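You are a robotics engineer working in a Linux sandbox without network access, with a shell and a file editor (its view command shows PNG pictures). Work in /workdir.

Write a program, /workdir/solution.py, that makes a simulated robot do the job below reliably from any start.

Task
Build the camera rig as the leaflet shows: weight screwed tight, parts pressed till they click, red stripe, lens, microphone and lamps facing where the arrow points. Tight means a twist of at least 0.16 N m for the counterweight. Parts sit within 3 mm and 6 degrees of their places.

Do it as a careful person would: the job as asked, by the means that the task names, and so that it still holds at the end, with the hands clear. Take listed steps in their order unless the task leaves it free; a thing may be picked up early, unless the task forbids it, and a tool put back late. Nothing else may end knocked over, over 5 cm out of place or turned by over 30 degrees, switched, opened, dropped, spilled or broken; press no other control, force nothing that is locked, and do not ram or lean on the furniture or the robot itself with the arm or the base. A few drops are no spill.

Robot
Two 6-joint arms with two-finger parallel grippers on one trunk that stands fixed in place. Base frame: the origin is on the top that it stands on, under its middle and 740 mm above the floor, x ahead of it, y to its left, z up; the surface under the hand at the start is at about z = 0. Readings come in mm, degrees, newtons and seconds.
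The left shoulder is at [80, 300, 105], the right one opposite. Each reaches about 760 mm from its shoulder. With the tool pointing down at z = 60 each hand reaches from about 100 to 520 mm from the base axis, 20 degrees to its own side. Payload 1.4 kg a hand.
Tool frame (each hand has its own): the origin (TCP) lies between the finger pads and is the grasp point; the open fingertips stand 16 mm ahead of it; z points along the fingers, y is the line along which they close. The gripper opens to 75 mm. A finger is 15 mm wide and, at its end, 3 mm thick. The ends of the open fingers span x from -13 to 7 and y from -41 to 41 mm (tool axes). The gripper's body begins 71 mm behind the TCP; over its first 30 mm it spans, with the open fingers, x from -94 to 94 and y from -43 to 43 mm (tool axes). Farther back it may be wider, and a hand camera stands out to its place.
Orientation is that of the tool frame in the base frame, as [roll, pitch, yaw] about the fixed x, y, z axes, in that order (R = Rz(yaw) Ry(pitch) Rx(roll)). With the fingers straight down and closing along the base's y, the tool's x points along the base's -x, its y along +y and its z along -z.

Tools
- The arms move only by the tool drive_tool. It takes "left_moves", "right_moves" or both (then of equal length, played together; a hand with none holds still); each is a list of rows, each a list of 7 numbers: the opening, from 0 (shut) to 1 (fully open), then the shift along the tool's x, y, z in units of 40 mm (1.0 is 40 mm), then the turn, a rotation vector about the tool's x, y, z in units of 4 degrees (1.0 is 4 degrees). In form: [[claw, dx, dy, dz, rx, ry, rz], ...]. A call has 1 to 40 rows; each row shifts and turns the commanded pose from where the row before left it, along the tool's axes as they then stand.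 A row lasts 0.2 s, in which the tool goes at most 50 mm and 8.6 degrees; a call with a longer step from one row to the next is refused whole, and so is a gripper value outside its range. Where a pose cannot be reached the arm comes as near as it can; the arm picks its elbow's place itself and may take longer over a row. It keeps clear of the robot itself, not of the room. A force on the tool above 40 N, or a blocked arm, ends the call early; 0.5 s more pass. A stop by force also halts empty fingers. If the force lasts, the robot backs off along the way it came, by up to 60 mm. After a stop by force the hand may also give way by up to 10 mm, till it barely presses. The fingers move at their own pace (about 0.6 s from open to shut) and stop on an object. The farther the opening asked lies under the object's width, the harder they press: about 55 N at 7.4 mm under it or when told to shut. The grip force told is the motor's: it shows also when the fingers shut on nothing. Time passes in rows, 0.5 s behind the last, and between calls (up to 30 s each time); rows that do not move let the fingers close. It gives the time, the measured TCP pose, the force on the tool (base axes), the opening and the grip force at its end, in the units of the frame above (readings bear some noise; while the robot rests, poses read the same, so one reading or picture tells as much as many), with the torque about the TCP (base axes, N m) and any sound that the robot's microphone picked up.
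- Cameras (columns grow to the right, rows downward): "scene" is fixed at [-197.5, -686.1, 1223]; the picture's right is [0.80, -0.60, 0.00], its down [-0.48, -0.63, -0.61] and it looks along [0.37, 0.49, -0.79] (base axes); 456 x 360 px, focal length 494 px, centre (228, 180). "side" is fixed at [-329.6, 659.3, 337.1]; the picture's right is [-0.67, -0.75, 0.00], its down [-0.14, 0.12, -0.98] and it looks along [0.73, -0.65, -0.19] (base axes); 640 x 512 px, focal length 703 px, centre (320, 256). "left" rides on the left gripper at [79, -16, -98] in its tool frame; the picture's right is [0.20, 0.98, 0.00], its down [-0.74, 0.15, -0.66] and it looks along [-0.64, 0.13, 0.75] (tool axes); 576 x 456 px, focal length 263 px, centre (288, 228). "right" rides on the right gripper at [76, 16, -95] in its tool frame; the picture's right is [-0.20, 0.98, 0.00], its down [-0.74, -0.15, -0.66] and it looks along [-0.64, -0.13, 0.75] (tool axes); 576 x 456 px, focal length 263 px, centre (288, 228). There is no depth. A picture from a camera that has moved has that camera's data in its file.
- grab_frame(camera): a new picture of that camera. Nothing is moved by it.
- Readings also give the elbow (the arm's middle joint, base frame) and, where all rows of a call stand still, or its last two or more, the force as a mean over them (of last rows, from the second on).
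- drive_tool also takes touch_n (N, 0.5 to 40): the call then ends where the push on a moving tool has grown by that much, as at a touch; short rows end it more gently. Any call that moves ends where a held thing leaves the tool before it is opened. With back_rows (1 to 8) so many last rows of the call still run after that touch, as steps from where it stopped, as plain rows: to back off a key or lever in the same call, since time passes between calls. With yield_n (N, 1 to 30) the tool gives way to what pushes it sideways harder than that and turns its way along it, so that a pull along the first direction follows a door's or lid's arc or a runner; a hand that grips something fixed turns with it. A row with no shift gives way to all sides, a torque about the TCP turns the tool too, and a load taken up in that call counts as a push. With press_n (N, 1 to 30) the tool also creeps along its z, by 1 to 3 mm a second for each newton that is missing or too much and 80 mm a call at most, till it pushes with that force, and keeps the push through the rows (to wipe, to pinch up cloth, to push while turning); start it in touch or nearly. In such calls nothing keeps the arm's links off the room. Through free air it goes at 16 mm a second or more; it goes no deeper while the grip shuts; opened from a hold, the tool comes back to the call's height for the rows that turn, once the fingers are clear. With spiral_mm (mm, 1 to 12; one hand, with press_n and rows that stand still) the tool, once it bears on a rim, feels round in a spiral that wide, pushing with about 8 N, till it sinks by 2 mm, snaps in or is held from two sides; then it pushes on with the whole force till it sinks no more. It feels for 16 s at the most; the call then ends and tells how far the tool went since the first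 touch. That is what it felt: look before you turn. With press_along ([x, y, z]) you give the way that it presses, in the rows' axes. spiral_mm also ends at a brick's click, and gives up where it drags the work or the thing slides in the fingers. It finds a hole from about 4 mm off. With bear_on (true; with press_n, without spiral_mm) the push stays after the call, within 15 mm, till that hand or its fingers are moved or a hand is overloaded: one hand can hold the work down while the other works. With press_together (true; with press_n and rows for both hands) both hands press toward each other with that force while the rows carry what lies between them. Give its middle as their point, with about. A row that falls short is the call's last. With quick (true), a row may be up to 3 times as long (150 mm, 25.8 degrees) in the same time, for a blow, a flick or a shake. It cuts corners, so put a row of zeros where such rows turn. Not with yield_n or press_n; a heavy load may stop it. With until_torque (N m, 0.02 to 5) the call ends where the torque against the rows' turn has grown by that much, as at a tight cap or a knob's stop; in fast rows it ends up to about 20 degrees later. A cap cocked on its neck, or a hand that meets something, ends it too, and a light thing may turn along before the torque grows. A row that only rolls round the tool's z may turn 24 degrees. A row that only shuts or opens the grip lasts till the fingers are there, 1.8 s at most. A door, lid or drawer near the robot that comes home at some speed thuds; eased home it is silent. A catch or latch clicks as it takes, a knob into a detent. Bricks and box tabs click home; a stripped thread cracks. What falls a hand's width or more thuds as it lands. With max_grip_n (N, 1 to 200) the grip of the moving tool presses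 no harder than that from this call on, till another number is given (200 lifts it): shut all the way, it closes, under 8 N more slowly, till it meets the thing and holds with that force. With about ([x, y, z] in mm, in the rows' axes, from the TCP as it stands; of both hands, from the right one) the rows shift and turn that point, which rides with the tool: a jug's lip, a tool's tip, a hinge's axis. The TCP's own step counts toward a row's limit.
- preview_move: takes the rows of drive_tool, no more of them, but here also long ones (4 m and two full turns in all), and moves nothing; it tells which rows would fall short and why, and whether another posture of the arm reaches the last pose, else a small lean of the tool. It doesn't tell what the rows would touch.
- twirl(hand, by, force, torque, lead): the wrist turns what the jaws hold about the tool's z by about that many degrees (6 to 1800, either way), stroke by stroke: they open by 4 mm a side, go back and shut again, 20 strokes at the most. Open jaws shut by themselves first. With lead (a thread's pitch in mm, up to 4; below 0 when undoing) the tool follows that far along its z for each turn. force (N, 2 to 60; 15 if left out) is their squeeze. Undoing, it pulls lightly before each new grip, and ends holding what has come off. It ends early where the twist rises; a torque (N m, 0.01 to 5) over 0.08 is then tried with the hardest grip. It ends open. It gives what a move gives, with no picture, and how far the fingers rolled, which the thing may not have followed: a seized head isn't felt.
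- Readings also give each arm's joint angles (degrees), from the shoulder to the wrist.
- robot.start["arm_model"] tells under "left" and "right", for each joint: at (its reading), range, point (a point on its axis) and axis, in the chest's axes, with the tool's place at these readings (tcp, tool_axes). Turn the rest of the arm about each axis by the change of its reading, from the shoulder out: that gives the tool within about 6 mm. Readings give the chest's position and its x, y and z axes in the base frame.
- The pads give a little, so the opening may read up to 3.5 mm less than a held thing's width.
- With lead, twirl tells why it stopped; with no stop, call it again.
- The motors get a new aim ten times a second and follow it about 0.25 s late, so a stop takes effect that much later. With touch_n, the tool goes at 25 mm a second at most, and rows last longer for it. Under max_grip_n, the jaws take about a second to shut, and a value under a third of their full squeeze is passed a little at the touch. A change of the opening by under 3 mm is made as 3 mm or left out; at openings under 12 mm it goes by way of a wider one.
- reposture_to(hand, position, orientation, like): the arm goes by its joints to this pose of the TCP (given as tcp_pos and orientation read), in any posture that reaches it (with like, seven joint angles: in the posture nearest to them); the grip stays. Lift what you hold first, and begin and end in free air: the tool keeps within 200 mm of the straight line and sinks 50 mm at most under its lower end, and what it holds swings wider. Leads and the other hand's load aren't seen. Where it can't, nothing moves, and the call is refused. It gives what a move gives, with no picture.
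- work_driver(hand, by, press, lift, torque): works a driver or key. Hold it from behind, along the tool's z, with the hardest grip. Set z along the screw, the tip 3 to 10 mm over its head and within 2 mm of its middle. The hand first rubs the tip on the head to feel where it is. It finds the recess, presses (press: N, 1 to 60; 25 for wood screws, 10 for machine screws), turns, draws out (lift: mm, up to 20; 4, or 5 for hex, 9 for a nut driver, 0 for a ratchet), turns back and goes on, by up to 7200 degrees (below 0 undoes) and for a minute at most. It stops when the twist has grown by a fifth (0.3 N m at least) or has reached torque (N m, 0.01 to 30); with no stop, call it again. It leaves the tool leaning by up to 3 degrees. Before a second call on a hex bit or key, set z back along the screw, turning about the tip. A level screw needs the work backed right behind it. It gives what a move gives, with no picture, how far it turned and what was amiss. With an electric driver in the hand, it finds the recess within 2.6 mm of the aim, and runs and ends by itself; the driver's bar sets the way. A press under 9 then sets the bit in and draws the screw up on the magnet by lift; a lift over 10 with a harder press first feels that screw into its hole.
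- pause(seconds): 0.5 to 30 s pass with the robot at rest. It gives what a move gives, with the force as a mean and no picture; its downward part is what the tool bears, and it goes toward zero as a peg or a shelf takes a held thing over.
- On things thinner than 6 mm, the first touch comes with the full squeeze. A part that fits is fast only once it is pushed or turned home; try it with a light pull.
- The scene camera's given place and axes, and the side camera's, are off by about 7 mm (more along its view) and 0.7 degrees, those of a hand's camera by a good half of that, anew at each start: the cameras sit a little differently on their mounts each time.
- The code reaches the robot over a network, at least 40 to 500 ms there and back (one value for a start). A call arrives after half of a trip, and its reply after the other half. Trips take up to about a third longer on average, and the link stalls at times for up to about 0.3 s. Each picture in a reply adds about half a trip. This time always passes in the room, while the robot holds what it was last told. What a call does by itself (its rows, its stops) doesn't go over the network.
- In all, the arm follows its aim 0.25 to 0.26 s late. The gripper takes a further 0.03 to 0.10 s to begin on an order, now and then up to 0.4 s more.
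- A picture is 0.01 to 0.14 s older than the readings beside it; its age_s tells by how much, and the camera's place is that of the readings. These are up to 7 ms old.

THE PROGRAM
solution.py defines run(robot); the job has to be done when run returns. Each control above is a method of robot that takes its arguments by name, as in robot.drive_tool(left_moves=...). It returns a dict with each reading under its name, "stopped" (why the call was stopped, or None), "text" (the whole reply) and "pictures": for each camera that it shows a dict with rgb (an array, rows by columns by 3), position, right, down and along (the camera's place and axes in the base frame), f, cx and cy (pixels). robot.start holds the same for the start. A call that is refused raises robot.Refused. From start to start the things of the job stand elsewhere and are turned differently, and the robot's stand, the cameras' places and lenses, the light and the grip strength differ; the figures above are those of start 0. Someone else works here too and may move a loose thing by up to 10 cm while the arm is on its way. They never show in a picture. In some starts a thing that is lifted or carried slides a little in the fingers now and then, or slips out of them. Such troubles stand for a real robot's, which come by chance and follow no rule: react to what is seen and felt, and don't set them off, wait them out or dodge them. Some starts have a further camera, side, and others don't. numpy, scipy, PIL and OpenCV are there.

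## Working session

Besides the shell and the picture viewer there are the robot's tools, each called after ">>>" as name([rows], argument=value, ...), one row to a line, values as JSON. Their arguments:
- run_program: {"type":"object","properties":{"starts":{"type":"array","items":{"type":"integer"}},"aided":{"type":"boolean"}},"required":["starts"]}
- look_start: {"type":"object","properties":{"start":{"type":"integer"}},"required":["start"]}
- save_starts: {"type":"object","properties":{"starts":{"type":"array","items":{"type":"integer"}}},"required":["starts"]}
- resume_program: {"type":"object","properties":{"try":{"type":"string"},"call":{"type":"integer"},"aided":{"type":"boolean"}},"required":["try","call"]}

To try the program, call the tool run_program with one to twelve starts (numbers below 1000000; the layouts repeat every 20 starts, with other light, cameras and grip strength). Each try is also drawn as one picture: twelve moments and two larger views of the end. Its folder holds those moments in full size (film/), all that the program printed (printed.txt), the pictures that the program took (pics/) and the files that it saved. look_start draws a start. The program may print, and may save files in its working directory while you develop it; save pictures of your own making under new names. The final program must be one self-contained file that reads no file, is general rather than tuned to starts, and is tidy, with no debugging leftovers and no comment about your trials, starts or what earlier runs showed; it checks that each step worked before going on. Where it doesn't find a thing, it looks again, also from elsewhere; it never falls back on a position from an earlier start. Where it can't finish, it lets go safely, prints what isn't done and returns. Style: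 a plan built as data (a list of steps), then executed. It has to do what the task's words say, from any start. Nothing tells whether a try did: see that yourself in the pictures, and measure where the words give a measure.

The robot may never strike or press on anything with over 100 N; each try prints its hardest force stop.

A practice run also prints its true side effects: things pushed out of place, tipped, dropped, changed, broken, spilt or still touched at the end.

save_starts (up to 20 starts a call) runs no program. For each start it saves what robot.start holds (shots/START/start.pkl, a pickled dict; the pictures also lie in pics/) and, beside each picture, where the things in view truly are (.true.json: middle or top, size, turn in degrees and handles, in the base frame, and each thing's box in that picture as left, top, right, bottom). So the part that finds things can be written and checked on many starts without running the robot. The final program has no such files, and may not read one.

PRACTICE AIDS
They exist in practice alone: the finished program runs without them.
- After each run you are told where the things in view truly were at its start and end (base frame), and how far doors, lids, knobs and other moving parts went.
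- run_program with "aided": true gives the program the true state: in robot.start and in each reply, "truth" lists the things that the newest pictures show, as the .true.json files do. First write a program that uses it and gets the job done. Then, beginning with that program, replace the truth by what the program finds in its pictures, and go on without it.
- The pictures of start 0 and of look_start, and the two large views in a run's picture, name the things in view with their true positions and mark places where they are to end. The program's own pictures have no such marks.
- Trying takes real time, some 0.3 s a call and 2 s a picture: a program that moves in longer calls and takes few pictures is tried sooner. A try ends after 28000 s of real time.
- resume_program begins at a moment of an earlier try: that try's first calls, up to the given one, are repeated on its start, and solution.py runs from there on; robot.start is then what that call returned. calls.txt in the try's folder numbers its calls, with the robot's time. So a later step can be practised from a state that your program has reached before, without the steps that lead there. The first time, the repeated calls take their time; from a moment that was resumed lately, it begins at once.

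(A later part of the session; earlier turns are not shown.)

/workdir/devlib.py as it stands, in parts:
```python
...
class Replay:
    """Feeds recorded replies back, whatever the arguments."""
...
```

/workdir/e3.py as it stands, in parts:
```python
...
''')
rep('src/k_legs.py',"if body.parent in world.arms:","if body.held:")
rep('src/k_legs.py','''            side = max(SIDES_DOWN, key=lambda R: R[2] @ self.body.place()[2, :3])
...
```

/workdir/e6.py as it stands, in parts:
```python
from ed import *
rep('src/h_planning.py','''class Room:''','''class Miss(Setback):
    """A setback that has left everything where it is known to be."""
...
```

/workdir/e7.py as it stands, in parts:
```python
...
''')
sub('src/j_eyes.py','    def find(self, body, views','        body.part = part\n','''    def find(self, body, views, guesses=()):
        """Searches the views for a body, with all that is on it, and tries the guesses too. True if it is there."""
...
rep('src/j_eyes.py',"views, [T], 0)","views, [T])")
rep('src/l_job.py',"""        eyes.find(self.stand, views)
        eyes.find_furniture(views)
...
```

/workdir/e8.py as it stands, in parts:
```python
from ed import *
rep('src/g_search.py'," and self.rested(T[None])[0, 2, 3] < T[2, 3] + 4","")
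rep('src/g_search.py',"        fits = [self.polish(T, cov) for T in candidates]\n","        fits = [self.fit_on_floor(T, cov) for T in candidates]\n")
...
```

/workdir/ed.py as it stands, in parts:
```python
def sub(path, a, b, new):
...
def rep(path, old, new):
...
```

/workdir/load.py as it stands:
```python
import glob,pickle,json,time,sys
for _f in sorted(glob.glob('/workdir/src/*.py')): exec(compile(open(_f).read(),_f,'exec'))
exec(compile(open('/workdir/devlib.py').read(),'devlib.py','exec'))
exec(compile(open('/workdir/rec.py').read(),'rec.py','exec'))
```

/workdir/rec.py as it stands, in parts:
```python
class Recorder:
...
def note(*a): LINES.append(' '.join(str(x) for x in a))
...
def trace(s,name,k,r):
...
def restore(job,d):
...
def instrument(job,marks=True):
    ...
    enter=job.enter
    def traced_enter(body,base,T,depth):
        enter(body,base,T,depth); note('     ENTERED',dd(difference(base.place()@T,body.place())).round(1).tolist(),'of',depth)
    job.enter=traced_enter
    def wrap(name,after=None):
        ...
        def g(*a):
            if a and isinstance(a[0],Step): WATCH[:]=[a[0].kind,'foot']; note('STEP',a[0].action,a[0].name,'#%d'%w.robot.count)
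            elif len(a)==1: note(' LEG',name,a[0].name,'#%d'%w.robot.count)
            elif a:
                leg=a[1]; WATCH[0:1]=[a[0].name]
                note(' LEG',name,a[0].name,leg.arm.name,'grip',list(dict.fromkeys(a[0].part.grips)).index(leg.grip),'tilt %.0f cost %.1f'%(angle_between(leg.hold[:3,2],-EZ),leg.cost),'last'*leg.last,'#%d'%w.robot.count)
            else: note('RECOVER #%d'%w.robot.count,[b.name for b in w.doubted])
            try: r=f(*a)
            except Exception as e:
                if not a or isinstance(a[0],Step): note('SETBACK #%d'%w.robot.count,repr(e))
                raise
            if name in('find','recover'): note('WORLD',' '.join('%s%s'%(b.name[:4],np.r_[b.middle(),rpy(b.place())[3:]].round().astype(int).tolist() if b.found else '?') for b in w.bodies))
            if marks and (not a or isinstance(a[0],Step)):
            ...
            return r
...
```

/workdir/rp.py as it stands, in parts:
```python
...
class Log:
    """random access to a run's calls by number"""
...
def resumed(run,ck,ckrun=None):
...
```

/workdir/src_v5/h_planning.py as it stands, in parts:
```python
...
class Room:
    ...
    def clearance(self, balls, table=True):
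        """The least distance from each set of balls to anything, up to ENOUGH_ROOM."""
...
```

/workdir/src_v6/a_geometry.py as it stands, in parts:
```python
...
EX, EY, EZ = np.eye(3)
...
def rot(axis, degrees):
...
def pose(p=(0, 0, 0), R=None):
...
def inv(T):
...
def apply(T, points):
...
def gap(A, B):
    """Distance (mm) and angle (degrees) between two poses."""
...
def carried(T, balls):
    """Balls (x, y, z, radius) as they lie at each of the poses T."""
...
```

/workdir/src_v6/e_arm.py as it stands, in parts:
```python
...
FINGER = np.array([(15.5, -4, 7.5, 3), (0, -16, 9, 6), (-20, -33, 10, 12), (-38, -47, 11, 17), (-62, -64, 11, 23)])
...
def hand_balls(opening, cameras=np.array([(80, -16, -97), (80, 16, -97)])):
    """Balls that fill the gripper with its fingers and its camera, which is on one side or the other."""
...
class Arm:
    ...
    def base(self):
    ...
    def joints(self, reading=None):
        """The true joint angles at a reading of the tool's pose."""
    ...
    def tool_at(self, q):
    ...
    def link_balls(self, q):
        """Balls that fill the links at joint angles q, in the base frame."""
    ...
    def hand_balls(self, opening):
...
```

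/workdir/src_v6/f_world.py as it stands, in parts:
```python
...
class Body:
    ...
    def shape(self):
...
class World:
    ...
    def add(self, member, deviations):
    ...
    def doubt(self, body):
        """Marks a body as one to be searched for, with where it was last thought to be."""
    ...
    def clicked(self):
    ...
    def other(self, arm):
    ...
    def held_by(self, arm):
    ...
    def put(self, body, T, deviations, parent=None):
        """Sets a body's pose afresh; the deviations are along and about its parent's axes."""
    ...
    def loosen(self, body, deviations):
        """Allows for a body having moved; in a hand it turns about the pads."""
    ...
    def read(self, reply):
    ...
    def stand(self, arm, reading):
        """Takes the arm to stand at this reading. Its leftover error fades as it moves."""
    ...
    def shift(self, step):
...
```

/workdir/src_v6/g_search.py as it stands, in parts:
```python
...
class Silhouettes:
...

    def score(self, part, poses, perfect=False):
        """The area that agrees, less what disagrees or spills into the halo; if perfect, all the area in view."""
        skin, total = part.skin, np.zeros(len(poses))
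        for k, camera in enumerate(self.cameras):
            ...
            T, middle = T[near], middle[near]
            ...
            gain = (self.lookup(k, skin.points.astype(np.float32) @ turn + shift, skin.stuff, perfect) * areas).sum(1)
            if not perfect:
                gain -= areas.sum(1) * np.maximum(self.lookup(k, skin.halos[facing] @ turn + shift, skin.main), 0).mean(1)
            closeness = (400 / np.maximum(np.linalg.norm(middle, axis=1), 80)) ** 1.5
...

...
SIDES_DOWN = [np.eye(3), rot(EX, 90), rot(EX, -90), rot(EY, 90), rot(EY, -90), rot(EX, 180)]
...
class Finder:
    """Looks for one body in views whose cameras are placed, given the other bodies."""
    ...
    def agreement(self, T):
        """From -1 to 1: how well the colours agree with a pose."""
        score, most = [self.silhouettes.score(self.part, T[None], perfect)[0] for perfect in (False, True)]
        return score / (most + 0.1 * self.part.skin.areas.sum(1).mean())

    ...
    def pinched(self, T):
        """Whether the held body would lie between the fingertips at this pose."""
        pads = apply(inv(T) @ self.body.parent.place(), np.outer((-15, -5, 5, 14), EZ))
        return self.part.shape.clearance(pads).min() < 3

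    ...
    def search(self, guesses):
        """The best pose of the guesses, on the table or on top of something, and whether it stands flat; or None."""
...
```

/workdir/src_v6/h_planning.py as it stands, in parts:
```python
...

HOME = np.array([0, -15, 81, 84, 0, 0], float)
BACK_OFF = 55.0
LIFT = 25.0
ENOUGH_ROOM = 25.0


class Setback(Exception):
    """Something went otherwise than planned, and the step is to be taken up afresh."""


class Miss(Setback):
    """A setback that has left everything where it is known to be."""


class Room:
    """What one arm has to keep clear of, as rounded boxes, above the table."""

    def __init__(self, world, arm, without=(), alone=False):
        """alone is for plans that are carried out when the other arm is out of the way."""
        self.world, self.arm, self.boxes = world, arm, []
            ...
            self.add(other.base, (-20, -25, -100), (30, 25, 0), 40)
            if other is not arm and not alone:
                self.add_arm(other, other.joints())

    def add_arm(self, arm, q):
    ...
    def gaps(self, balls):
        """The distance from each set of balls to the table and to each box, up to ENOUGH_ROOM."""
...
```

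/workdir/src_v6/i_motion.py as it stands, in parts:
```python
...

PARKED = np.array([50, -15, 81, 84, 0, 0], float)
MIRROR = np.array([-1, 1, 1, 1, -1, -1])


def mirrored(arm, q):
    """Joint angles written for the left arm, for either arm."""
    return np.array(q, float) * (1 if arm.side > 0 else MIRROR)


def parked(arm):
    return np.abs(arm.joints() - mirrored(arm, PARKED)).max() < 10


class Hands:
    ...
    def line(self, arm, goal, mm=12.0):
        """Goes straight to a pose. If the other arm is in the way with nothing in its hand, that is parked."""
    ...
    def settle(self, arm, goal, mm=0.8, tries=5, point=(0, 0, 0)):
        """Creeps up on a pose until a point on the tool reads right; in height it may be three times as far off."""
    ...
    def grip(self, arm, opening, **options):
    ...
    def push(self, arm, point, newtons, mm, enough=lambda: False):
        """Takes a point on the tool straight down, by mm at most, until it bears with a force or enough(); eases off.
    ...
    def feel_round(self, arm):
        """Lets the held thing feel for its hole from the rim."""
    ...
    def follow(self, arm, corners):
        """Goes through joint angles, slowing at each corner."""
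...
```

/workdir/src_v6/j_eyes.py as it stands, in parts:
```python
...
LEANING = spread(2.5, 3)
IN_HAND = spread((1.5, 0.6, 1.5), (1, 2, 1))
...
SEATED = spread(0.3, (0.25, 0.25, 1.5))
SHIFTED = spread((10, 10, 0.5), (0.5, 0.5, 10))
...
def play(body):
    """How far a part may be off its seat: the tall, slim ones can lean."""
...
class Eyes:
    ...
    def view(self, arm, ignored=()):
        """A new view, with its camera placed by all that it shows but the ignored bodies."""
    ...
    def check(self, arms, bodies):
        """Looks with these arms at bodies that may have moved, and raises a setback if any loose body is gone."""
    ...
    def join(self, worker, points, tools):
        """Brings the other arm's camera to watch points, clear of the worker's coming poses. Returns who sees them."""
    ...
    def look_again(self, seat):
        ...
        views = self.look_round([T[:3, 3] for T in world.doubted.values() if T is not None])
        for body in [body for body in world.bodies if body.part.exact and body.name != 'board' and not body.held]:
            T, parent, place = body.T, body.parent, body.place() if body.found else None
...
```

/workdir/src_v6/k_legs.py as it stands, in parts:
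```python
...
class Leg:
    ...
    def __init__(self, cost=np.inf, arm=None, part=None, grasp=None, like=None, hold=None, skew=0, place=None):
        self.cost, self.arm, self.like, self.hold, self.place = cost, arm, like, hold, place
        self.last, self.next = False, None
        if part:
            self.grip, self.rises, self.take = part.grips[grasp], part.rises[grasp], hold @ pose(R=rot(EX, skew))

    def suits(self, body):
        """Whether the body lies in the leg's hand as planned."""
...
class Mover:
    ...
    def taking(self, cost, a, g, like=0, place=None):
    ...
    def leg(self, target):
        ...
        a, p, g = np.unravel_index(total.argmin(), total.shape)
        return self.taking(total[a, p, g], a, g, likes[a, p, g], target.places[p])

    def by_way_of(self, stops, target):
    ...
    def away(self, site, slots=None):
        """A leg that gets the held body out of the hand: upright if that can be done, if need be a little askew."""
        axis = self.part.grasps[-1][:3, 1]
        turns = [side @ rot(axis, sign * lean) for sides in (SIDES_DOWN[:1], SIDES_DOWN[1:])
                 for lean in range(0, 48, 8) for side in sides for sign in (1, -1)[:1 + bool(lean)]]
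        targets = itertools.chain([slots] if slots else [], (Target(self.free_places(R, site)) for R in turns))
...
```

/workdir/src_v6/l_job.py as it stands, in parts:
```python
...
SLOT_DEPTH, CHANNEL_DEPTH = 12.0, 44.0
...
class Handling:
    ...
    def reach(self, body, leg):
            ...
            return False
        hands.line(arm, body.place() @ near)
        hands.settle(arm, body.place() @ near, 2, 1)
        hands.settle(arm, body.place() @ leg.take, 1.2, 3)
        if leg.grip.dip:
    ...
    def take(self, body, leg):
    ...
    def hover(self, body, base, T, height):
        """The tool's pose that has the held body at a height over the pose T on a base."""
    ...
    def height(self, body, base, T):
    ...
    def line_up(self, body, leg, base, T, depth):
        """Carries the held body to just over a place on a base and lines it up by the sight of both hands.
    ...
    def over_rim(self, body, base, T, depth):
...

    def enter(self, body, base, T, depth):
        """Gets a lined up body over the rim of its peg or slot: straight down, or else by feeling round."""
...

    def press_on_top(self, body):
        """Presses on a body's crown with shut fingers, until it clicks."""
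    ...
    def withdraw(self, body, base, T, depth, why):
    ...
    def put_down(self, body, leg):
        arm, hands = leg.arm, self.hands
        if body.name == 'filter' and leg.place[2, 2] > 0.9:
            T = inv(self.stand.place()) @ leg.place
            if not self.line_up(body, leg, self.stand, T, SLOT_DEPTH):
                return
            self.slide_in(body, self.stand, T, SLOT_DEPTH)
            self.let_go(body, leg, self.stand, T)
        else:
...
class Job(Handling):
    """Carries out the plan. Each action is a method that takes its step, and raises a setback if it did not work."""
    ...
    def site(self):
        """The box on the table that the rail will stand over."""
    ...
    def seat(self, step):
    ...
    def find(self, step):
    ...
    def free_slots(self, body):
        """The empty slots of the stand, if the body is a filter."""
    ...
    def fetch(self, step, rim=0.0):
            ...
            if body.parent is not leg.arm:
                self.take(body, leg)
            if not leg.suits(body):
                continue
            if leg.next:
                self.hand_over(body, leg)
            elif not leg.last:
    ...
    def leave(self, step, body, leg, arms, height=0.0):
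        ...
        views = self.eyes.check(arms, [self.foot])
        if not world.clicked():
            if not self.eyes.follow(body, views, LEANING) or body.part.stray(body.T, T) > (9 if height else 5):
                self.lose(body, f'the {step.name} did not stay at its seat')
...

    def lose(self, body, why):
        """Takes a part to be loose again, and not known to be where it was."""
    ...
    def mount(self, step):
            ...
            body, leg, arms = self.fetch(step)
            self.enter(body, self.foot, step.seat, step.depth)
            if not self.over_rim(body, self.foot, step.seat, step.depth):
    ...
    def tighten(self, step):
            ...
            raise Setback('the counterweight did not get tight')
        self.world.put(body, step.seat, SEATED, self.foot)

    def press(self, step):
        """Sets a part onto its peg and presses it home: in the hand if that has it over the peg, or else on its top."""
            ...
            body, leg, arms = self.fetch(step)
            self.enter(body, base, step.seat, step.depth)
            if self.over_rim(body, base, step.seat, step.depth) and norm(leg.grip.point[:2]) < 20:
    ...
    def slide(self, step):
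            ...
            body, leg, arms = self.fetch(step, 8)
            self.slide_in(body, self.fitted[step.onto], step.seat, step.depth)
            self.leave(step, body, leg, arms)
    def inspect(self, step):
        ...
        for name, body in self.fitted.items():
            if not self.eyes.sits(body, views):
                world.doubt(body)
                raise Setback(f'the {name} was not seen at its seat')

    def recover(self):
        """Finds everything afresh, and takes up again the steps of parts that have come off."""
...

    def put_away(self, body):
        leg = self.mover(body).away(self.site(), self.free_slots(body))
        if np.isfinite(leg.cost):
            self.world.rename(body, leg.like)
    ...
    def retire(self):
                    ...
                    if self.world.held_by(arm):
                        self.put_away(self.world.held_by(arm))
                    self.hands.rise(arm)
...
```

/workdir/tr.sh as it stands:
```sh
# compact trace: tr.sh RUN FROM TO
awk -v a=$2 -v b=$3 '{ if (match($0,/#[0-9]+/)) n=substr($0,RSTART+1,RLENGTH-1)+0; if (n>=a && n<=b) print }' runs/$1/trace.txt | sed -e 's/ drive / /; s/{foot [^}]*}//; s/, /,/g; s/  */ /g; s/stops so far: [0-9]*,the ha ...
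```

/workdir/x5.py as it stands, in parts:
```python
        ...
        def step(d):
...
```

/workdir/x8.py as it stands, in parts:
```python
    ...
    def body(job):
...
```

```bash
cd /workdir && grep -n "STEP\|LEG" runs/020_start143/trace.txt | sed -n '/second lamp/,/RECOVER/p' | head -12 | cut -c1-100; bash tr.sh 020_start143 420 440 170 | grep -v "look"; echo; bash tr.sh 020_start143 536 546 190| grep -v "look"; bash tr.sh 020_start141 41 42 200; python t63.py 144:345
```

```text
494:STEP press second lamp #361
495: LEG take lamp right grip 3 tilt 75 cost 12.7  #361
508: LEG put_down lamp right grip 3 tilt 75 cost 12.7  #369
522: LEG take lamp right grip 0 tilt 15 cost 6.1  #378
537: LEG put_down lamp right grip 0 tilt 15 cost 6.1  #388
551: LEG take lamp left grip 0 tilt 45 cost 2.6 last #397
565: LEG line_up lamp left grip 0 tilt 45 cost 2.6 last #406
612:STEP slide first filter #440
613: LEG take filter right grip 1 tilt 45 cost 3.3 last #440
628: LEG line_up filter right grip 1 tilt 45 cost 3.3 last #450
679:STEP slide second filter #487
680: LEG take filter right grip 0 tilt 8 cost 6.9  #487
 #420 l 1 [309.6,68.3,238.5] F [2.5,-1.0,1.9] o 15.2 {lamp 299 59 204 y-83 t0} 
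 #421 l 1 [310.3,69.5,238.7] F [-0.9,-0.3,-2.9] o 15.2 {lamp 299 60 204 y-84 t0} 
 #422 l 7 [309.3,68.7,235.8] F [0.1,2.4,11.1] o 15.5 {lamp 299 60 203 y-83 t0} 
 #423 l 1 [309.6,68.3,236.1] F [-2.6,4.1,3.8] o 15.2 {lamp 299 60 203 y-83 t0} 
 #424 l 6 {'press_n': 8,'spiral_mm': 7} [308.5,70.1,229.7] F [-0.09,1.85,9.18] o 15.2 M [0.03,-0.02,-0.05] went: [-1.9,0.5,-6.3] | STOP 6: it sank and bears again,or is h
 #425 l 1 [309.5,65.8,230.7] F [-2.1,2.1,-4.2] o 15.2 {lamp 299 59 197 y-83 t3} 
 ENTERED [3.9,-0.8,5.8,0.0,-0.3,-0.2] of 11.7
 #426 l 2 [309.1,65.5,230.2] F [2.5,0.8,8.3] o 15.2 {lamp 298 59 196 y-83 t3} 
 #427 l 2 [308.9,66.1,228.9] F [0.6,1.5,10.3] o 15.2 {lamp 298 59 196 y-83 t3} 
 #428 l 2 [310.1,66.1,227.8] F [-0.8,2.8,13.5] o 15.2 {lamp 299 59 195 y-83 t3} 
 #429 l 2 [310.2,65.0,227.0] F [-2.5,3.8,12.6] o 15.2 {lamp 299 59 195 y-83 t4} 
 #430 l 2 [310.6,64.1,226.2] F [-2.5,4.4,13.0] o 15.2 {lamp 299 58 195 y-83 t4} 
 #431 l 2 [309.8,64.2,225.8] F [-1.8,4.5,13.6] o 15.2 {lamp 298 58 194 y-84 t4} 
 #432 l 2 [310.4,63.9,224.4] F [-1.5,2.2,18.0] o 15.2 {lamp 298 58 194 y-83 t5} 
 #433 l 2 [310.6,63.9,223.1] F [-0.8,4.5,18.4] o 15.2 {lamp 299 58 192 y-84 t5} 
 #434 l 2 [311.8,65.2,220.8] F [-3.9,0.9,14.7] o 15.2 heard: snap {lamp 298 58 192 y-84 t5} 
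 #435 l 4 [309.9,61.8,225.5] F [-2.7,2.6,1.2] o 15.2 {lamp 299 57 192 y-84 t5} 
 #436 l 1 [310.1,63.3,223.1] F [-1.36,1.97,-0.33] o 40.3 {lamp 298 58 192 y-84 t5} 
 #437 l 3 [309.2,79.0,237.0] F [0.5,-1.3,-0.8] o 40.3 {lamp 298 58 192 y-84 t5} 
 #438 l 3 [303.1,100.9,265.4] F [-4.5,-0.4,-4.3] o 40.3 {lamp 298 58 192 y-84 t5} 
 CHECK foot moved [0.0,0.0,-0.0,-0.0,0.0,-0.1] est [325.8,-53.4,26.8,0.0,0.1,-84.0] true [326.0,-51.0,28.0] y -84.0 t 0
CHECKPOINT #440
STEP slide first filter #440
 LEG take filter right grip 1 tilt 45 cost 3.3 last #440

 CHECK foot moved [-0.0,-0.0,0.0,0.0,0.0,0.0] est [326.4,-53.1,26.9,-0.0,0.2,-83.9] true [326.0,-51.0,28.0] y -84.0 t 0
 CHECK filter moved [-0.0,-0.2,-0.2,-0.2,0.0,0.0] est [293.1,57.3,295.9,-1.0,1.6,-82.7] true [292.0,59.0,296.0] y -83.0 t 2
 #537 r 5 [292.0,48.4,303.3] F [0.7,-2.3,-2.6] o 22.9 {filt 291 56 279 y-84 t3} 
 CHECK filter moved [-0.0,-0.6,0.1,-0.5,0.0,0.0] est [291.9,54.4,278.5,-0.1,3.0,-83.7] true [291.0,56.0,279.0] y -84.0 t 3
 #540 r 3 [294.2,47.0,294.4] F [-1.2,3.1,2.8] o 22.9 {filt 292 56 270 y-84 t3} 
 #541 r 1 [293.5,47.1,294.4] F [-0.8,-4.2,-4.4] o 22.9 {filt 291 56 270 y-84 t4} 
 #542 r 1 [293.8,48.2,293.5] F [-1.1,1.7,3.2] o 22.9 {filt 291 57 269 y-83 t4} 
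 #543 r 6 [294.8,51.0,288.9] F [0.2,2.9,3.5] o 22.9 {filt 293 61 265 y-83 t5} 
 #544 r 1 [293.9,50.1,289.1] F [0.4,-1.9,-2.3] o 22.9 {filt 292 59 265 y-83 t5} 
 #545 r 6 {'press_n': 8,'spiral_mm': 7} [288.1,43.0,244.0] F [-0.25,1.09,8.85] o 22.9 M [-0.2,-0.03,0.11] went: [-2.9,-5.3,-0.9] {filt 289 51 223 y-84 t7} 
 #546 r 1 [288.0,42.8,244.3] F [3.5,-1.2,5.5] o 22.9 {filt 289 51 223 y-84 t7} 
 #41 r 26 [284.9,-148.8,89.2] F [0.3,0.3,1.7] o 61.4 M [-0.01,0.07,0.0] {weig 309 -144 26 y-17 t0} 
 #42 look r foot:192/1.00 boar:120/1.00 stan:128/0.48 filt:36/1.00 filt:42/0.96 colu:50/0.89 rail:165/0.99 came:19/0.98 lamp:115/1.00 lamp:98/0.93 weig:101/0.11
 #42 look r foot:185/0.99 boar:121/0.99 stan:127/0.47 filt:36/1.00 filt:42/0.98 colu:50/0.89 rail:165/0.98 came:20/0.98 lamp:115/1.00 lamp:98/0.93 weig:101/0.10
 CHECK weight moved [0.0,-0.0,0.0,-0.0,-0.0,-0.0] est [298.1,-139.3,26.1,0.0,0.0,-94.2] true [342.0,-161.0,26.0] y -10.0 t 0
SETBACK #42 Setback('the weight is not where it was')
RECOVER #42 ['weight']
144:345 lamp 1 before 23/-2
    stay stray 1 len 47 share 0.41 agree 0.47 err 23/-2
       T stray 3 len 47 share 0.48 agree 0.48 err 22/-1
    c0.4 stray 22 len 53 share 0.90 agree 0.87 err 1/-1
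    c1.0 stray 21 len 70 share 0.44 agree 0.90 err 22/20
```

```bash
cd /workdir && cat > t77.py <<'E'
# final tilt of pressed parts, with how they were entered
import re,glob,sys
for f in sorted(sum([glob.glob(f'runs/{p}*/trace.txt') for p in sys.argv[1:]],[])):
    L=open(f).read().split('\n'); out=[]; step=None
    for l in L:
        if l.startswith('STEP'): step=l.split()[1:3]; spiral=False; grip=''; ent=''
        if l.startswith(' LEG line_up'): grip=l.split()[5]; spiral=False
        if 'spiral_mm' in l: spiral=True
        if 'ENTERED' in l: ent=eval(l[l.index('['):l.index(']')+1])
        if 'heard: snap' in l:
            m=re.search(r'\{(\w+) \S+ \S+ \S+ y(\S+) t(\d+)\}',l)
            if m and (int(m[3])>=2 or spiral): out.append('%s%s g%s t%s %s'%(m[1],'*'*spiral,grip,m[3],ent[:2] if ent else ''))
    print(f[5:17],'; '.join(out))
E
python t77.py 018 019 020 | cut -c1-200
```

```text
018_start120 colu* g0 t0 [-0.4, 0.4]; rail* g0 t0 [0.1, -2.4]
018_start121 colu* g0 t3 [3.4, -0.4]; rail* g0 t0 [1.0, -2.3]; lamp g3 t3 [-1.2, 0.9]
018_start122 colu* g0 t1 [0.5, 0.6]; rail* g0 t0 [0.3, -1.0]; lamp g3 t3 [1.3, 1.2]; lamp* g3 t3 
018_start123 rail* g0 t0 [-2.9, -0.7]; came* g0 t0 [1.6, 0.2]; lamp g3 t2 [0.3, 0.3]
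018_start124 lamp* g0 t0 [-0.1, -1.0]; lamp* g0 t1 [2.4, -0.6]; lamp* g0 t1 
018_start125 came* g0 t0 [0.2, 2.6]; lamp g3 t2 [2.0, 1.2]; lamp g3 t2 [-0.4, 0.5]
018_start126 
018_start127 
018_start128 came* g0 t0 [0.4, 0.4]; micr* g0 t1 
018_start129 colu* g0 t0 [1.3, -0.5]; rail* g0 t1 [0.6, -1.9]
019_start130 rail* g0 t0 [-0.5, 0.2]
019_start131 colu* g0 t0 [0.9, -0.2]
019_start132 colu* g0 t0 [1.2, -0.3]
019_start133 
019_start134 lamp* g0 t1 [2.5, -0.9]
019_start135 colu* g0 t0 [1.1, 0.9]
019_start136 colu* g0 t1 [-0.1, 1.4]; rail* g0 t0 ; came g0 t2 [-0.8, 0.4]; lamp* g0 t1 
019_start137 micr* g0 t1 [-0.6, 1.5]; lamp* g3 t1 
019_start138 came* g0 t0 [-0.2, -1.3]
019_start139 
020_start140 lamp g3 t2 [1.0, 0.4]; lamp* g0 t3 [5.2, 0.5]
020_start141 lamp* g3 t2 
020_start142 
020_start143 came* g0 t0 [1.9, 2.6]; micr* g0 t2 [0.3, 1.3]; lamp* g0 t5 [3.9, -0.8]
020_start144 lamp* g1 t2 [2.7, 0.6]
020_start147 
020_start150 lamp g3 t2 [-0.9, 1.1]
```

```bash
cd /workdir && bash tr.sh 020_start143 603 657 175 | grep -v "look" | awk '!/^ #6(1[0-1]|0[4-9])/' | cut -c1-175 | sed -n 1,62p
```

```text
 #603 r 33 [232.1,-490.2,234.1] F [-1.0,-0.6,0.1] o 0.0 {filt 319 -167 223 y-83 t1} 
WORLD foot[327,-56,27,0,0,-84] boar[353,-73,5,0,0,90] stan[297,-364,18,0,0,-90] filt[286,53,224,6,3,-84] filt[318,-172,223,-1,-1,-84] leaf[612,169,133,0,0,-91] laun[654,-220,3
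CHECKPOINT #603
STEP slide second filter #603
 LEG take filter left grip 0 tilt 82 cost 3.2 last #603
 CHECK filter moved [-0.7,-1.8,-0.4,-1.0,-0.2,-0.4] est [284.7,53.4,223.6,5.0,2.4,-83.8] true [285.0,55.0,223.0] y -83.0 t 6
 CHECK filter moved [2.5,0.1,-0.1,-0.0,0.3,-0.0] est [284.7,49.7,291.9,5.2,2.6,-84.0] true [284.0,54.0,292.0] y -84.0 t 6
 LEG line_up filter left grip 0 tilt 82 cost 3.2 last #612
 #613 l 3 [303.7,54.1,320.0] F [-4.0,0.3,-4.8] o 3.1 {filt 288 56 300 y-83 t3} 
 #614 r 40 [141.3,15.4,323.2] F [0.2,-2.8,-2.3] o 0.0 {filt 288 56 300 y-83 t3} 
 #615 r 4 [195.5,11.4,311.2] F [-1.2,1.3,2.3] o 0.0 {filt 289 56 300 y-83 t3} 
 CHECK foot moved [1.0,0.6,-0.2,-0.2,-0.0,-0.5] est [326.2,-55.1,26.6,-0.1,0.0,-84.1] true [326.0,-51.0,28.0] y -84.0 t 0
 CHECK filter moved [-1.1,-0.2,0.2,-0.1,0.2,0.0] est [290.4,53.6,300.4,-0.4,3.5,-83.5] true [289.0,56.0,300.0] y -83.0 t 3
 #618 l 6 [304.6,55.2,298.6] F [2.5,-0.6,0.8] o 3.1 {filt 289 57 278 y-84 t4} 
 #619 l 1 [306.0,54.3,298.3] F [0.1,-0.5,0.6] o 3.1 {filt 291 56 278 y-84 t3} 
 CHECK filter moved [-0.2,-0.1,-0.1,-0.0,0.0,0.0] est [292.9,54.3,277.6,-0.1,2.8,-84.4] true [291.0,57.0,278.0] y -84.0 t 3
 #622 l 3 [306.6,51.8,296.4] F [2.0,0.6,5.0] o 3.1 {filt 293 55 276 y-84 t3} 
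 #623 l 2 [308.5,51.1,294.8] F [1.9,1.4,7.0] o 3.1 {filt 295 54 275 y-84 t3} 
 #624 l 2 [306.1,52.0,294.1] F [2.5,-1.8,6.4] o 3.1 {filt 292 54 275 y-84 t3} 
 #625 l 2 [305.1,53.4,293.6] F [2.4,-1.6,8.2] o 3.1 {filt 290 55 275 y-84 t4} 
 #626 l 2 [306.8,52.9,292.1] F [-0.1,-0.9,11.4] o 3.1 {filt 292 55 275 y-84 t3} 
 #627 l 1 [306.3,53.1,291.7] F [1.1,-1.6,8.9] o 3.1 {filt 292 55 275 y-84 t3} 
 #628 l 8 [308.1,52.2,287.3] F [1.6,0.7,13.9] o 3.1 {filt 294 56 274 y-83 t4} 
 #629 l 1 [308.1,51.8,287.6] F [0.3,1.7,12.1] o 3.1 {filt 294 55 274 y-83 t4} 
 #630 l 6 {'press_n': 8,'spiral_mm': 7} [303.6,48.3,293.2] F [0.41,-0.07,10.6] o 3.1 M [-0.26,-0.21,0.02] went: [-1.8,-4.0,0.6] {filt 290 52 276 y-84 t5} 
 #631 l 1 [303.0,48.9,293.9] F [-0.2,-1.5,5.8] o 3.1 {filt 289 53 276 y-84 t6} 
 ENTERED [1.0,-4.2,50.9,-0.8,0.6,-1.1] of 44.0
 #632 l 4 [297.1,53.0,299.3] F [-3.0,-0.6,-4.3] o 3.1 {filt 280 58 280 y-84 t12} 
 CHECK filter moved [-0.1,0.1,0.0,0.1,0.1,-0.1] est [282.7,52.5,278.7,-7.9,7.0,-84.8] true [280.0,58.0,281.0] y -84.0 t 12
SETBACK #633 Miss('the filter did not go into its slot')
 LEG put_away filter #633
 LEG put_down filter left grip 0 tilt 83 cost 1.3 #633
 LEG line_up filter left grip 0 tilt 83 cost 1.3 #633
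 #634 r 34 [229.8,-493.5,229.6] F [1.0,-0.6,1.8] o 0.0 {filt 319 -167 223 y-83 t1} 
 #635 l 26 [284.8,179.1,115.4] F [-2.0,-1.3,2.6] o 3.1 {filt 265 171 89 y4 t19} 
 #636 r 40 [149.1,30.2,168.1] F [1.3,1.4,3.0] o 0.0 {filt 265 172 89 y4 t19} 
 #637 r 9 [210.3,30.3,92.5] F [-0.8,0.6,3.4] o 0.0 {filt 265 172 89 y4 t19} 
 CHECK stand moved [0.1,-0.1,-0.0,-0.0,-0.0,0.0] est [297.3,-364.0,18.0,-0.0,0.1,-90.1] true [298.0,-361.0,18.0] y -90.0 t 0
 CHECK filter moved [-3.0,-0.1,1.0,-0.0,2.5,-0.1] est [267.1,169.9,89.1,0.1,18.9,4.1] true [265.0,172.0,89.0] y 4.0 t 19
 #640 l 6 [284.0,177.8,93.3] F [-0.2,-2.3,1.4] o 3.1 {filt 267 172 67 y4 t16} 
 CHECK filter moved [0.8,0.0,-0.4,0.1,-0.1,-0.0] est [267.7,168.5,66.5,-0.3,16.4,5.1] true [266.0,172.0,66.0] y 4.0 t 16
 #643 l 1 [284.3,178.9,93.2] F [-0.1,-2.5,1.0] o 3.1 {filt 267 172 67 y3 t15} 
 #644 l 7 [284.2,179.9,85.1] F [-1.2,-1.1,1.2] o 3.1 {filt 267 173 59 y3 t15} 
 ENTERED [-1.4,1.5,6.6,0.3,-0.2,-0.0] of 12.0
 #645 l 2 [284.3,179.6,81.1] F [-0.5,-0.4,0.8] o 3.1 {filt 267 173 55 y3 t15} 
 #646 l 2 [284.4,180.4,78.2] F [-0.8,-1.7,0.7] o 3.1 {filt 267 174 52 y3 t15} 
 #647 l 2 [284.4,179.2,77.2] F [-0.1,0.3,3.2] o 3.1 {filt 268 174 51 y3 t15} 
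 #648 l 2 [285.8,179.8,77.0] F [0.7,-2.1,4.8] o 3.1 {filt 269 173 51 y4 t15} 
 #649 l 2 [285.3,179.3,77.1] F [0.2,-0.3,0.8] o 3.1 {filt 268 173 51 y4 t15} 
 #650 l 2 [285.0,179.3,76.6] F [1.4,2.3,1.5] o 3.1 {filt 268 173 51 y4 t15} 
 #651 l 2 [284.6,180.2,75.7] F [-0.2,-0.4,5.1] o 3.1 {filt 268 173 51 y4 t14} 
 #652 l 2 [284.1,179.4,75.4] F [1.2,1.3,5.4] o 3.1 {filt 268 173 51 y4 t15} 
 #653 l 4 [284.8,177.6,77.7] F [0.9,-1.5,0.2] o 3.1 {filt 267 171 51 y3 t15} 
 #654 l 1 [283.8,177.9,76.1] F [0.33,1.4,-0.29] o 18.9 {filt 263 171 45 y3 t0} 
 #655 l 3 [268.4,176.3,86.8] F [1.8,2.3,-0.8] o 18.9 {filt 263 171 45 y3 t0} 
 #656 l 3 [236.8,172.4,104.4] F [0.9,1.9,-1.5] o 18.9 {filt 263 171 45 y3 t0} 
 CHECK filter moved [0.0,-0.2,-0.0,-0.9,0.2,-0.2] est [268.3,170.2,51.9,-1.0,16.2,3.9] true [263.0,171.0,45.0] y 3.0 t 0
RECOVER #657 ['filter']
```

```bash
cd /workdir && cat > t78.py <<'E'
import cal
from rp import *
np.set_printoptions(suppress=True,linewidth=200,precision=0)
job,L=resumed('020_start141',753); w=job.world
for n in (754,755):
    r=L[n][2]; w.read(r); a=w.arms[1]; q=a.joints(); print(n,q,w.arms[0].joints(),r['right_elbow'],[x for x in r['text'].split('\n') if 'leant' in x or 'reach' in x])
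    room=Room(w,a); B=a.link_balls(q)
    print(B)
    for nm,bs in (('links',B),('hand',carried(a.tool_at(q),a.hand_balls(35)))):
        g=room.gaps(bs[None])[0]; k=np.argsort(g)[:3]; print(nm,[(round(float(g[i])),room.boxes[i-1][0].round().tolist()) for i in k])
print(w.arms[0].link_balls(w.arms[0].joints()))
E
python t78.py | cut -c1-330 | awk '!/^ ?\[+ *-?[0-9]/ || NR>18'; grep -h "leant" runs/0{18,19,20}*/trace.txt | grep -o "the [a-z]* [a-z ]* leant on something[^{|]*" | sort | uniq -c; grep -l "leant" runs/0{18,19,20}*/trace.txt
```

```text
754 [ 92.  17.  50.  80.  35. -64.] [ 51. -15.  81.  84.   1.   0.] [55.9, -208.0, 358.9] []
links [(25, [69.0, -302.0, 53.0]), (25, [320.0, 28.0, 17.0]), (25, [305.0, 28.0, 35.0])]
hand [(25, [69.0, -302.0, 53.0]), (25, [320.0, 28.0, 17.0]), (25, [305.0, 28.0, 35.0])]
755 [ 89.  32.  43.  96.  62. -92.] [ 51. -15.  81.  84.   1.   0.] [63.1, -143.0, 331.0] ['right hand out of reach, approached as far as the arm can: row 12 (row 12: the arm would meet the other arm; short by 9.0 mm and 5.0 degrees)', 'the right forearm leant on something, up to 15 N']
[[  63. -208.  221.   46.]
 [  63. -186.  256.   46.]
 [  63. -164.  291.   46.]
 [  63. -142.  326.   46.]
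 [  62. -144.  372.   40.]
 [  63. -103.  376.   40.]
 [  63.  -62.  379.   40.]
 [  64.  -22.  383.   40.]
 [  65.   19.  386.   40.]
 [  66.   60.  389.   40.]
 [  67.  101.  393.   40.]
 [  67.  116.  395.   42.]
 [  68.  143.  362.   42.]
 [  70.  170.  329.   42.]]
links [(19, [18.0, 274.0, 320.0]), (19, [11.0, 266.0, 360.0]), (25, [69.0, -302.0, 53.0])]
hand [(25, [69.0, -302.0, 53.0]), (25, [320.0, 28.0, 17.0]), (25, [305.0, 28.0, 35.0])]
[[ 31. 290. 240.  46.]
 [ 24. 282. 280.  46.]
 [ 18. 274. 320.  46.]
 [ 11. 266. 360.  46.]
 [  5. 260. 406.  40.]
 [ 30. 290. 415.  40.]
 [ 56. 321. 424.  40.]
 [ 81. 352. 433.  40.]
 [107. 383. 442.  40.]
 [132. 414. 451.  40.]
 [157. 445. 460.  40.]
 [166. 455. 468.  42.]
 [189. 484. 446.  42.]
 [213. 512. 425.  42.]]
      2 the right forearm leant on something, up to 13 N  
      1 the right forearm leant on something, up to 14 N  
      1 the right forearm leant on something, up to 15 N  
runs/020_start141/trace.txt
```

```bash
cd /workdir && sed -n 1,30p src/f_world.py && python - <<'E'
from ed import *
g='src/g_search.py'
rep(g,'''    def score(self, part, poses, perfect=False):
        """The area that agrees, less what disagrees or spills into the halo; if perfect, all the area in view."""''','''    def score(self, part, poses, halo=True, perfect=False):
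        """The area that agrees, less what disagrees or spills into the halo; if perfect, all the area in view."""''')
rep(g,'''            if not perfect:
                gain -=''','''            if halo and not perfect:
                gain -=''')
rep(g,'''        score, most = [self.silhouettes.score(self.part, T[None], perfect)[0] for perfect in (False, True)]
        return score /''','''        score, most = [self.silhouettes.score(self.part, T[None], True, perfect)[0] for perfect in (False, True)]
        return score /''')
rep(g,'''        score, most = [self.silhouettes.score(self.part, T[None], perfect)[0] for perfect in (False, True)]
        return most >''','''        score, most = [self.silhouettes.score(self.part, T[None], False, perfect)[0] for perfect in (False, True)]
        return most >''')
rep(g,'''        pads = apply(inv(T) @ self.body.parent.place(), np.outer((-15, -5, 5, 14), EZ))
        return self.part.shape.clearance(pads).min() < 3''','''        pads = np.concatenate([np.linspace((x0, 0, z), (x1, 0, z), 5) for z, x0, x1, _ in FINGER[:3]])
        return self.part.shape.clearance(apply(inv(T) @ self.body.parent.place(), pads)).min() < 3''')
h='src/h_planning.py'
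rep(h,'''            if other is not arm and not alone:
                self.add_arm(other, other.joints())
''','''            if other is not arm and alone:
                for ball in other.link_balls(mirrored(other, PARKED))[1:5]:
                    self.add(pose(), ball[:3], ball[:3], ball[3] + 35)
            elif other is not arm:
                self.add_arm(other, other.joints())
''')
rep(h,'''alone is for plans that are carried out when the other arm is out of the way.''','''alone is for plans that are carried out when the other arm is parked.''')
rep('src/i_motion.py','''PARKED = np.array([50, -15, 81, 84, 0, 0], float)
MIRROR = np.array([-1, 1, 1, 1, -1, -1])


def mirrored(arm, q):
    """Joint angles written for the left arm, for either arm."""
    return np.array(q, float) * (1 if arm.side > 0 else MIRROR)


def parked(arm):
    return np.abs(arm.joints() - mirrored(arm, PARKED)).max() < 10

''','')
rep(h,'''HOME = np.array([0, -15, 81, 84, 0, 0], float)
BACK_OFF = 55.0
LIFT = 25.0
ENOUGH_ROOM = 25.0

''','''HOME = np.array([0, -15, 81, 84, 0, 0], float)
PARKED = np.array([50, -15, 81, 84, 0, 0], float)
MIRROR = np.array([-1, 1, 1, 1, -1, -1])
BACK_OFF = 55.0
LIFT = 25.0
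ENOUGH_ROOM = 25.0


def mirrored(arm, q):
    """Joint angles written for the left arm, for either arm."""
    return np.array(q, float) * (1 if arm.side > 0 else MIRROR)


def parked(arm):
    return np.abs(arm.joints() - mirrored(arm, PARKED)).max() < 10

''')
k='src/k_legs.py'
rep(k,"        self.last, self.next = False, None\n","        self.depth, self.last, self.next = 0.0, False, None\n")
rep(k,'''        return self.taking(total[a, p, g], a, g, likes[a, p, g], target.places[p])
''','''        leg = self.taking(total[a, p, g], a, g, likes[a, p, g], target.places[p])
        leg.depth = target.depth
        return leg
''')
rep(k,'''        """A leg that gets the held body out of the hand: upright if that can be done, if need be a little askew."""
        axis = self.part.grasps[-1][:3, 1]
        turns = [side @ rot(axis, sign * lean) for sides in (SIDES_DOWN[:1], SIDES_DOWN[1:])
''','''        """A leg that gets the held body out of the hand: in its stablest way if it can, if need be a little askew."""
        axis = self.part.grasps[-1][:3, 1]
        turns = [side @ rot(axis, sign * lean) for sides in (SIDES_DOWN[1:3] if slots else SIDES_DOWN[:1], SIDES_DOWN)
''')
j='src/j_eyes.py'
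sub(j,"        for body in [body for body in world.bodies if body.part.exact and body.name != 'board' and not body.held]:",None,'''        for body in [body for body in world.bodies if body.part.exact and body.name != 'board']:
            if body.parent is None:
                if not body.found or body in world.doubted or not self.follow(body, views, SHIFTED):
                    guesses, body.T = [T for T in (body.T, seat(body)) if T is not None], None
                    self.find(body, views, guesses)
            elif body.found and not body.held and not body.screwed:
                self.review(body, views)
        world.doubted.clear()

    def review(self, body, views):
        """Takes a body that is on another to be loose, if it is found askew there, or gone from there and elsewhere."""
        T, parent, place, sits = body.T, body.parent, body.place(), self.sits(body, views)
        if body in self.world.doubted or not sits:
            body.T = None
            stray = body.part.stray(place, body.T) if self.find(body, views, [place]) else np.inf
            if np.isinf(stray) or (sits and stray > 40) or (stray < 12 and abs((body.T - place)[2, 3]) < 3.5):
                self.world.put(body, T, play(body), parent)
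''')
l='src/l_job.py'
rep(l,'''        hands.line(arm, body.place() @ near)
        hands.settle(arm, body.place() @ near, 2, 1)
''','''        spare = (arm.claw - leg.grip.width) / 2
        hands.settle(arm, body.place() @ far, max(spare / 4, 0.8), 3)
        hands.line(arm, body.place() @ near, 2 + spare)
        hands.settle(arm, body.place() @ near, max(spare / 4, 1), 2)
''')
sub(l,"    def enter(self, body, base, T, depth):","    def press_on_top(",'''    def enter(self, body, base, T, depth, arms):
        """Gets a lined up body over the rim of its peg or slot: straight down, or else by feeling round."""
        arm, hands, world = body.parent, self.hands, self.world
        hands.settle(arm, self.hover(body, base, T, depth + 2), 0.7, 6, body.T[:3, 3])
        hands.shift(arm, (depth - 7 - self.height(body, base, T)) * EZ, 1.5)
        if not self.over_rim(body, base, T, depth):
            hands.shift(arm, 2 * EZ)
            hands.feel_round(arm)
            world.loosen(body, IN_HAND)
            self.eyes.check(arms, [body])
        level = pose(body.place()[:3, 3], (base.place() @ T)[:3, :3])
        if gap(body.place(), level)[1] > 2 and self.over_rim(body, base, T, depth) and not world.clicked():
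            hands.line(arm, level @ inv(body.T))

    def slide_in(self, body, base, T, depth, arms):
        """Lets a lined up filter down into a slot, to its bottom."""
        self.enter(body, base, T, depth, arms)
        if self.over_rim(body, base, T, depth):
            self.hands.push(body.parent, body.place()[:3, 3], 10, self.height(body, base, T) + 5)
        if self.height(body, base, T) > 4:
            self.withdraw(body, base, T, depth, 'did not go into its slot')

''')
rep(l,'''        if body.name == 'filter' and leg.place[2, 2] > 0.9:
            T = inv(self.stand.place()) @ leg.place
            if not self.line_up(body, leg, self.stand, T, SLOT_DEPTH):
                return
            self.slide_in(body, self.stand, T, SLOT_DEPTH)
''','''        if leg.depth:
            T = inv(self.stand.place()) @ leg.place
            arms = self.line_up(body, leg, self.stand, T, leg.depth)
            if not arms:
                return
            self.slide_in(body, self.stand, T, leg.depth, arms)
''')
rep(l,'''                self.take(body, leg)
            if not leg.suits(body):
''','''                self.take(body, leg)
                if body.held and gap(inv(body.T), leg.hold)[0] > 14:
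                    self.put_away(body)
            if not leg.suits(body):
''')
sub(l,"        if not world.clicked():\n            if not self.eyes.follow(body, views, LEANING)","    def lose(",'''        if world.clicked():
            return
        if height and (not self.eyes.follow(body, views, LEANING) or body.part.stray(body.T, T) > 9):
            self.lose(body, f'the {step.name} did not stay on its peg')
        if not height:
            self.verify(step.name, views)

    def verify(self, name, views):
        if not self.eyes.sits(self.fitted[name], views):
            self.world.doubt(self.fitted[name])
            raise Setback(f'the {name} was not seen at its seat')

''')
rep(l,"self.enter(body, self.foot, step.seat, step.depth)","self.enter(body, self.foot, step.seat, step.depth, arms)")
rep(l,"self.enter(body, base, step.seat, step.depth)","self.enter(body, base, step.seat, step.depth, arms)")
rep(l,"self.slide_in(body, self.fitted[step.onto], step.seat, step.depth)","self.slide_in(body, self.fitted[step.onto], step.seat, step.depth, arms)")
rep(l,'''            if not self.eyes.sits(body, views):
                world.doubt(body)
                raise Setback(f'the {name} was not seen at its seat')

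    def recover''','''            if not body.screwed:
                self.verify(name, views)

    def recover''')
rep(l,'''        self.world.put(body, step.seat, SEATED, self.foot)
''','''        self.world.put(body, step.seat, SEATED, self.foot)
        body.tight = True
''')
rep(l,"if not body.screwed:","if not body.tight:"); rep(j,"not body.screwed","not body.tight")
rep(l,'''    def put_away(self, body):
        leg = self.mover(body).away(self.site(), self.free_slots(body))
''','''    def put_away(self, body, anyhow=False):
        """Puts a held body down on a free place. A filter goes into its stand or, unless anyhow, stays in the hand."""
        mover, slots = self.mover(body), self.free_slots(body)
        leg = mover.leg(slots) if slots and not anyhow else mover.away(self.site(), slots)
''')
rep(l,"self.put_away(self.world.held_by(arm))","self.put_away(self.world.held_by(arm), True)")
rep('rec.py','''    def traced_enter(body,base,T,depth):
        enter(body,base,T,depth);''','''    def traced_enter(body,base,T,depth,arms):
        enter(body,base,T,depth,arms);''')
rep('rec.py',"elif len(a)==1: note(' LEG'","elif len(a)==1 or name=='put_away' and a: note(' LEG'")
E
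```

```text
# ---------------------------------------------------------------- where everything is


class Body:
    """One thing. Its pose T is given in its parent's frame: the base, a hand or another body."""

    def __init__(self, name, part):
        self.name, self.part = name, part
        self.T = self.parent = self.slots = None

    @property
    def shape(self):
        return self.part.shape

    @property
    def found(self):
        return self.T is not None and (self.parent.found if isinstance(self.parent, Body) else True)

    @property
    def held(self):
        return isinstance(self.parent, Arm)

    def correct(self, step):
        if self.T is not None:
            self.T = nudged(self.T, step)

    def place(self):
        return self.T if self.parent is None else self.parent.place() @ self.T
```

```bash
cd /workdir && python - <<'E'
from ed import *
rep('src/f_world.py',"        self.T = self.parent = self.slots = None\n","        self.T = self.parent = self.slots = None\n        self.tight = False\n")
E
cat > t79.py <<'E'
# replay the checks of non-held bodies: where does follow() / sits() say gone?
import cal
from t24 import *
from t60 import truth_of
cv2.setNumThreads(1)
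for run in sys.argv[1:]:
    L=Log(run); C=pickle.load(open(L.dir+'/checks.pkl','rb')); out=[]; low=[]
    for d,arms,bodies in C:
        if d['count']>600: break
        r=Replay.__new__(Replay); r.log=L.log; r.start=L.start; r.i=d['count']+1
        if all(d['bodies'][b][3] in(0,1) for b in bodies): continue
        job=Job(Recorder(r,L.start,d['count'])); restore(job,d); w=job.world; B=[w.bodies[b] for b in bodies]
        last=list(job.fitted.values())[-1]
        try:
            V=job.eyes.check([w.arms[a] for a in arms],B)
            for b in [last] if len(B)==1 and B[0].name=='foot' and not last.held else []:
                if not job.eyes.sits(b,V): out.append('#%d %s not sitting'%(d['count'],b.name))
                if b.name in('weight','filter'):
                    F=Finder(w,V,b); s,m=[F.silhouettes.score(b.part,b.place()[None],False,p)[0] for p in(False,True)]; low.append('%s%.2f'%(b.name[0],s/(m+1)))
        except Setback as e: out.append('#%d %s'%(d['count'],e))
    print(run,out,' '.join(low),flush=True)
E
export OMP_NUM_THREADS=1 OPENBLAS_NUM_THREADS=1; time bash both.sh t79.py o3.txt 020_start140 020_start141 020_start142 020_start143 020_start144 020_start147 020_start150 019_start131 019_start135 019_start136; cut -c1-250 o3.txt; python t75.py 020_start142 351 390 339 | sed -n 2p; python t75.py 020_start143 712 755 702 | sed -n 2p
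```

```text
019_start131 [] w0.51 w-999.05 f0.77 f0.79
019_start135 [] w0.57 w-952.79 f0.83 f0.76
019_start136 [] w0.51 w-8.65 f0.83 f0.73
020_start140 [] w0.46 w-12.04 f0.79 f0.76
020_start141 ['#529 filter not sitting'] w0.44 w0.36 f0.74 f0.03
020_start142 [] w0.61 w-4.80
020_start143 [] w0.58 w-10.18 f0.78 f0.67
020_start144 [] w0.55 w-996.08 f0.76
020_start147 [] w0.47 w0.27 f0.77 f0.96
020_start150 [] w0.41 w0.29 f0.78 f0.79
counterweight [-0.  -0.  -0.1 -0.  -0.  -0. ] [266.68   0.63] stay [266.68   0.63] agree -0.04 denies True False
counterweight [0.1 0.1 0.1 0.  0.  0. ] [193.28   0.53] stay [193.28   0.53] agree -0.03 denies True False
real	2m25.128s
user	4m32.531s
sys	0m2.299s
```

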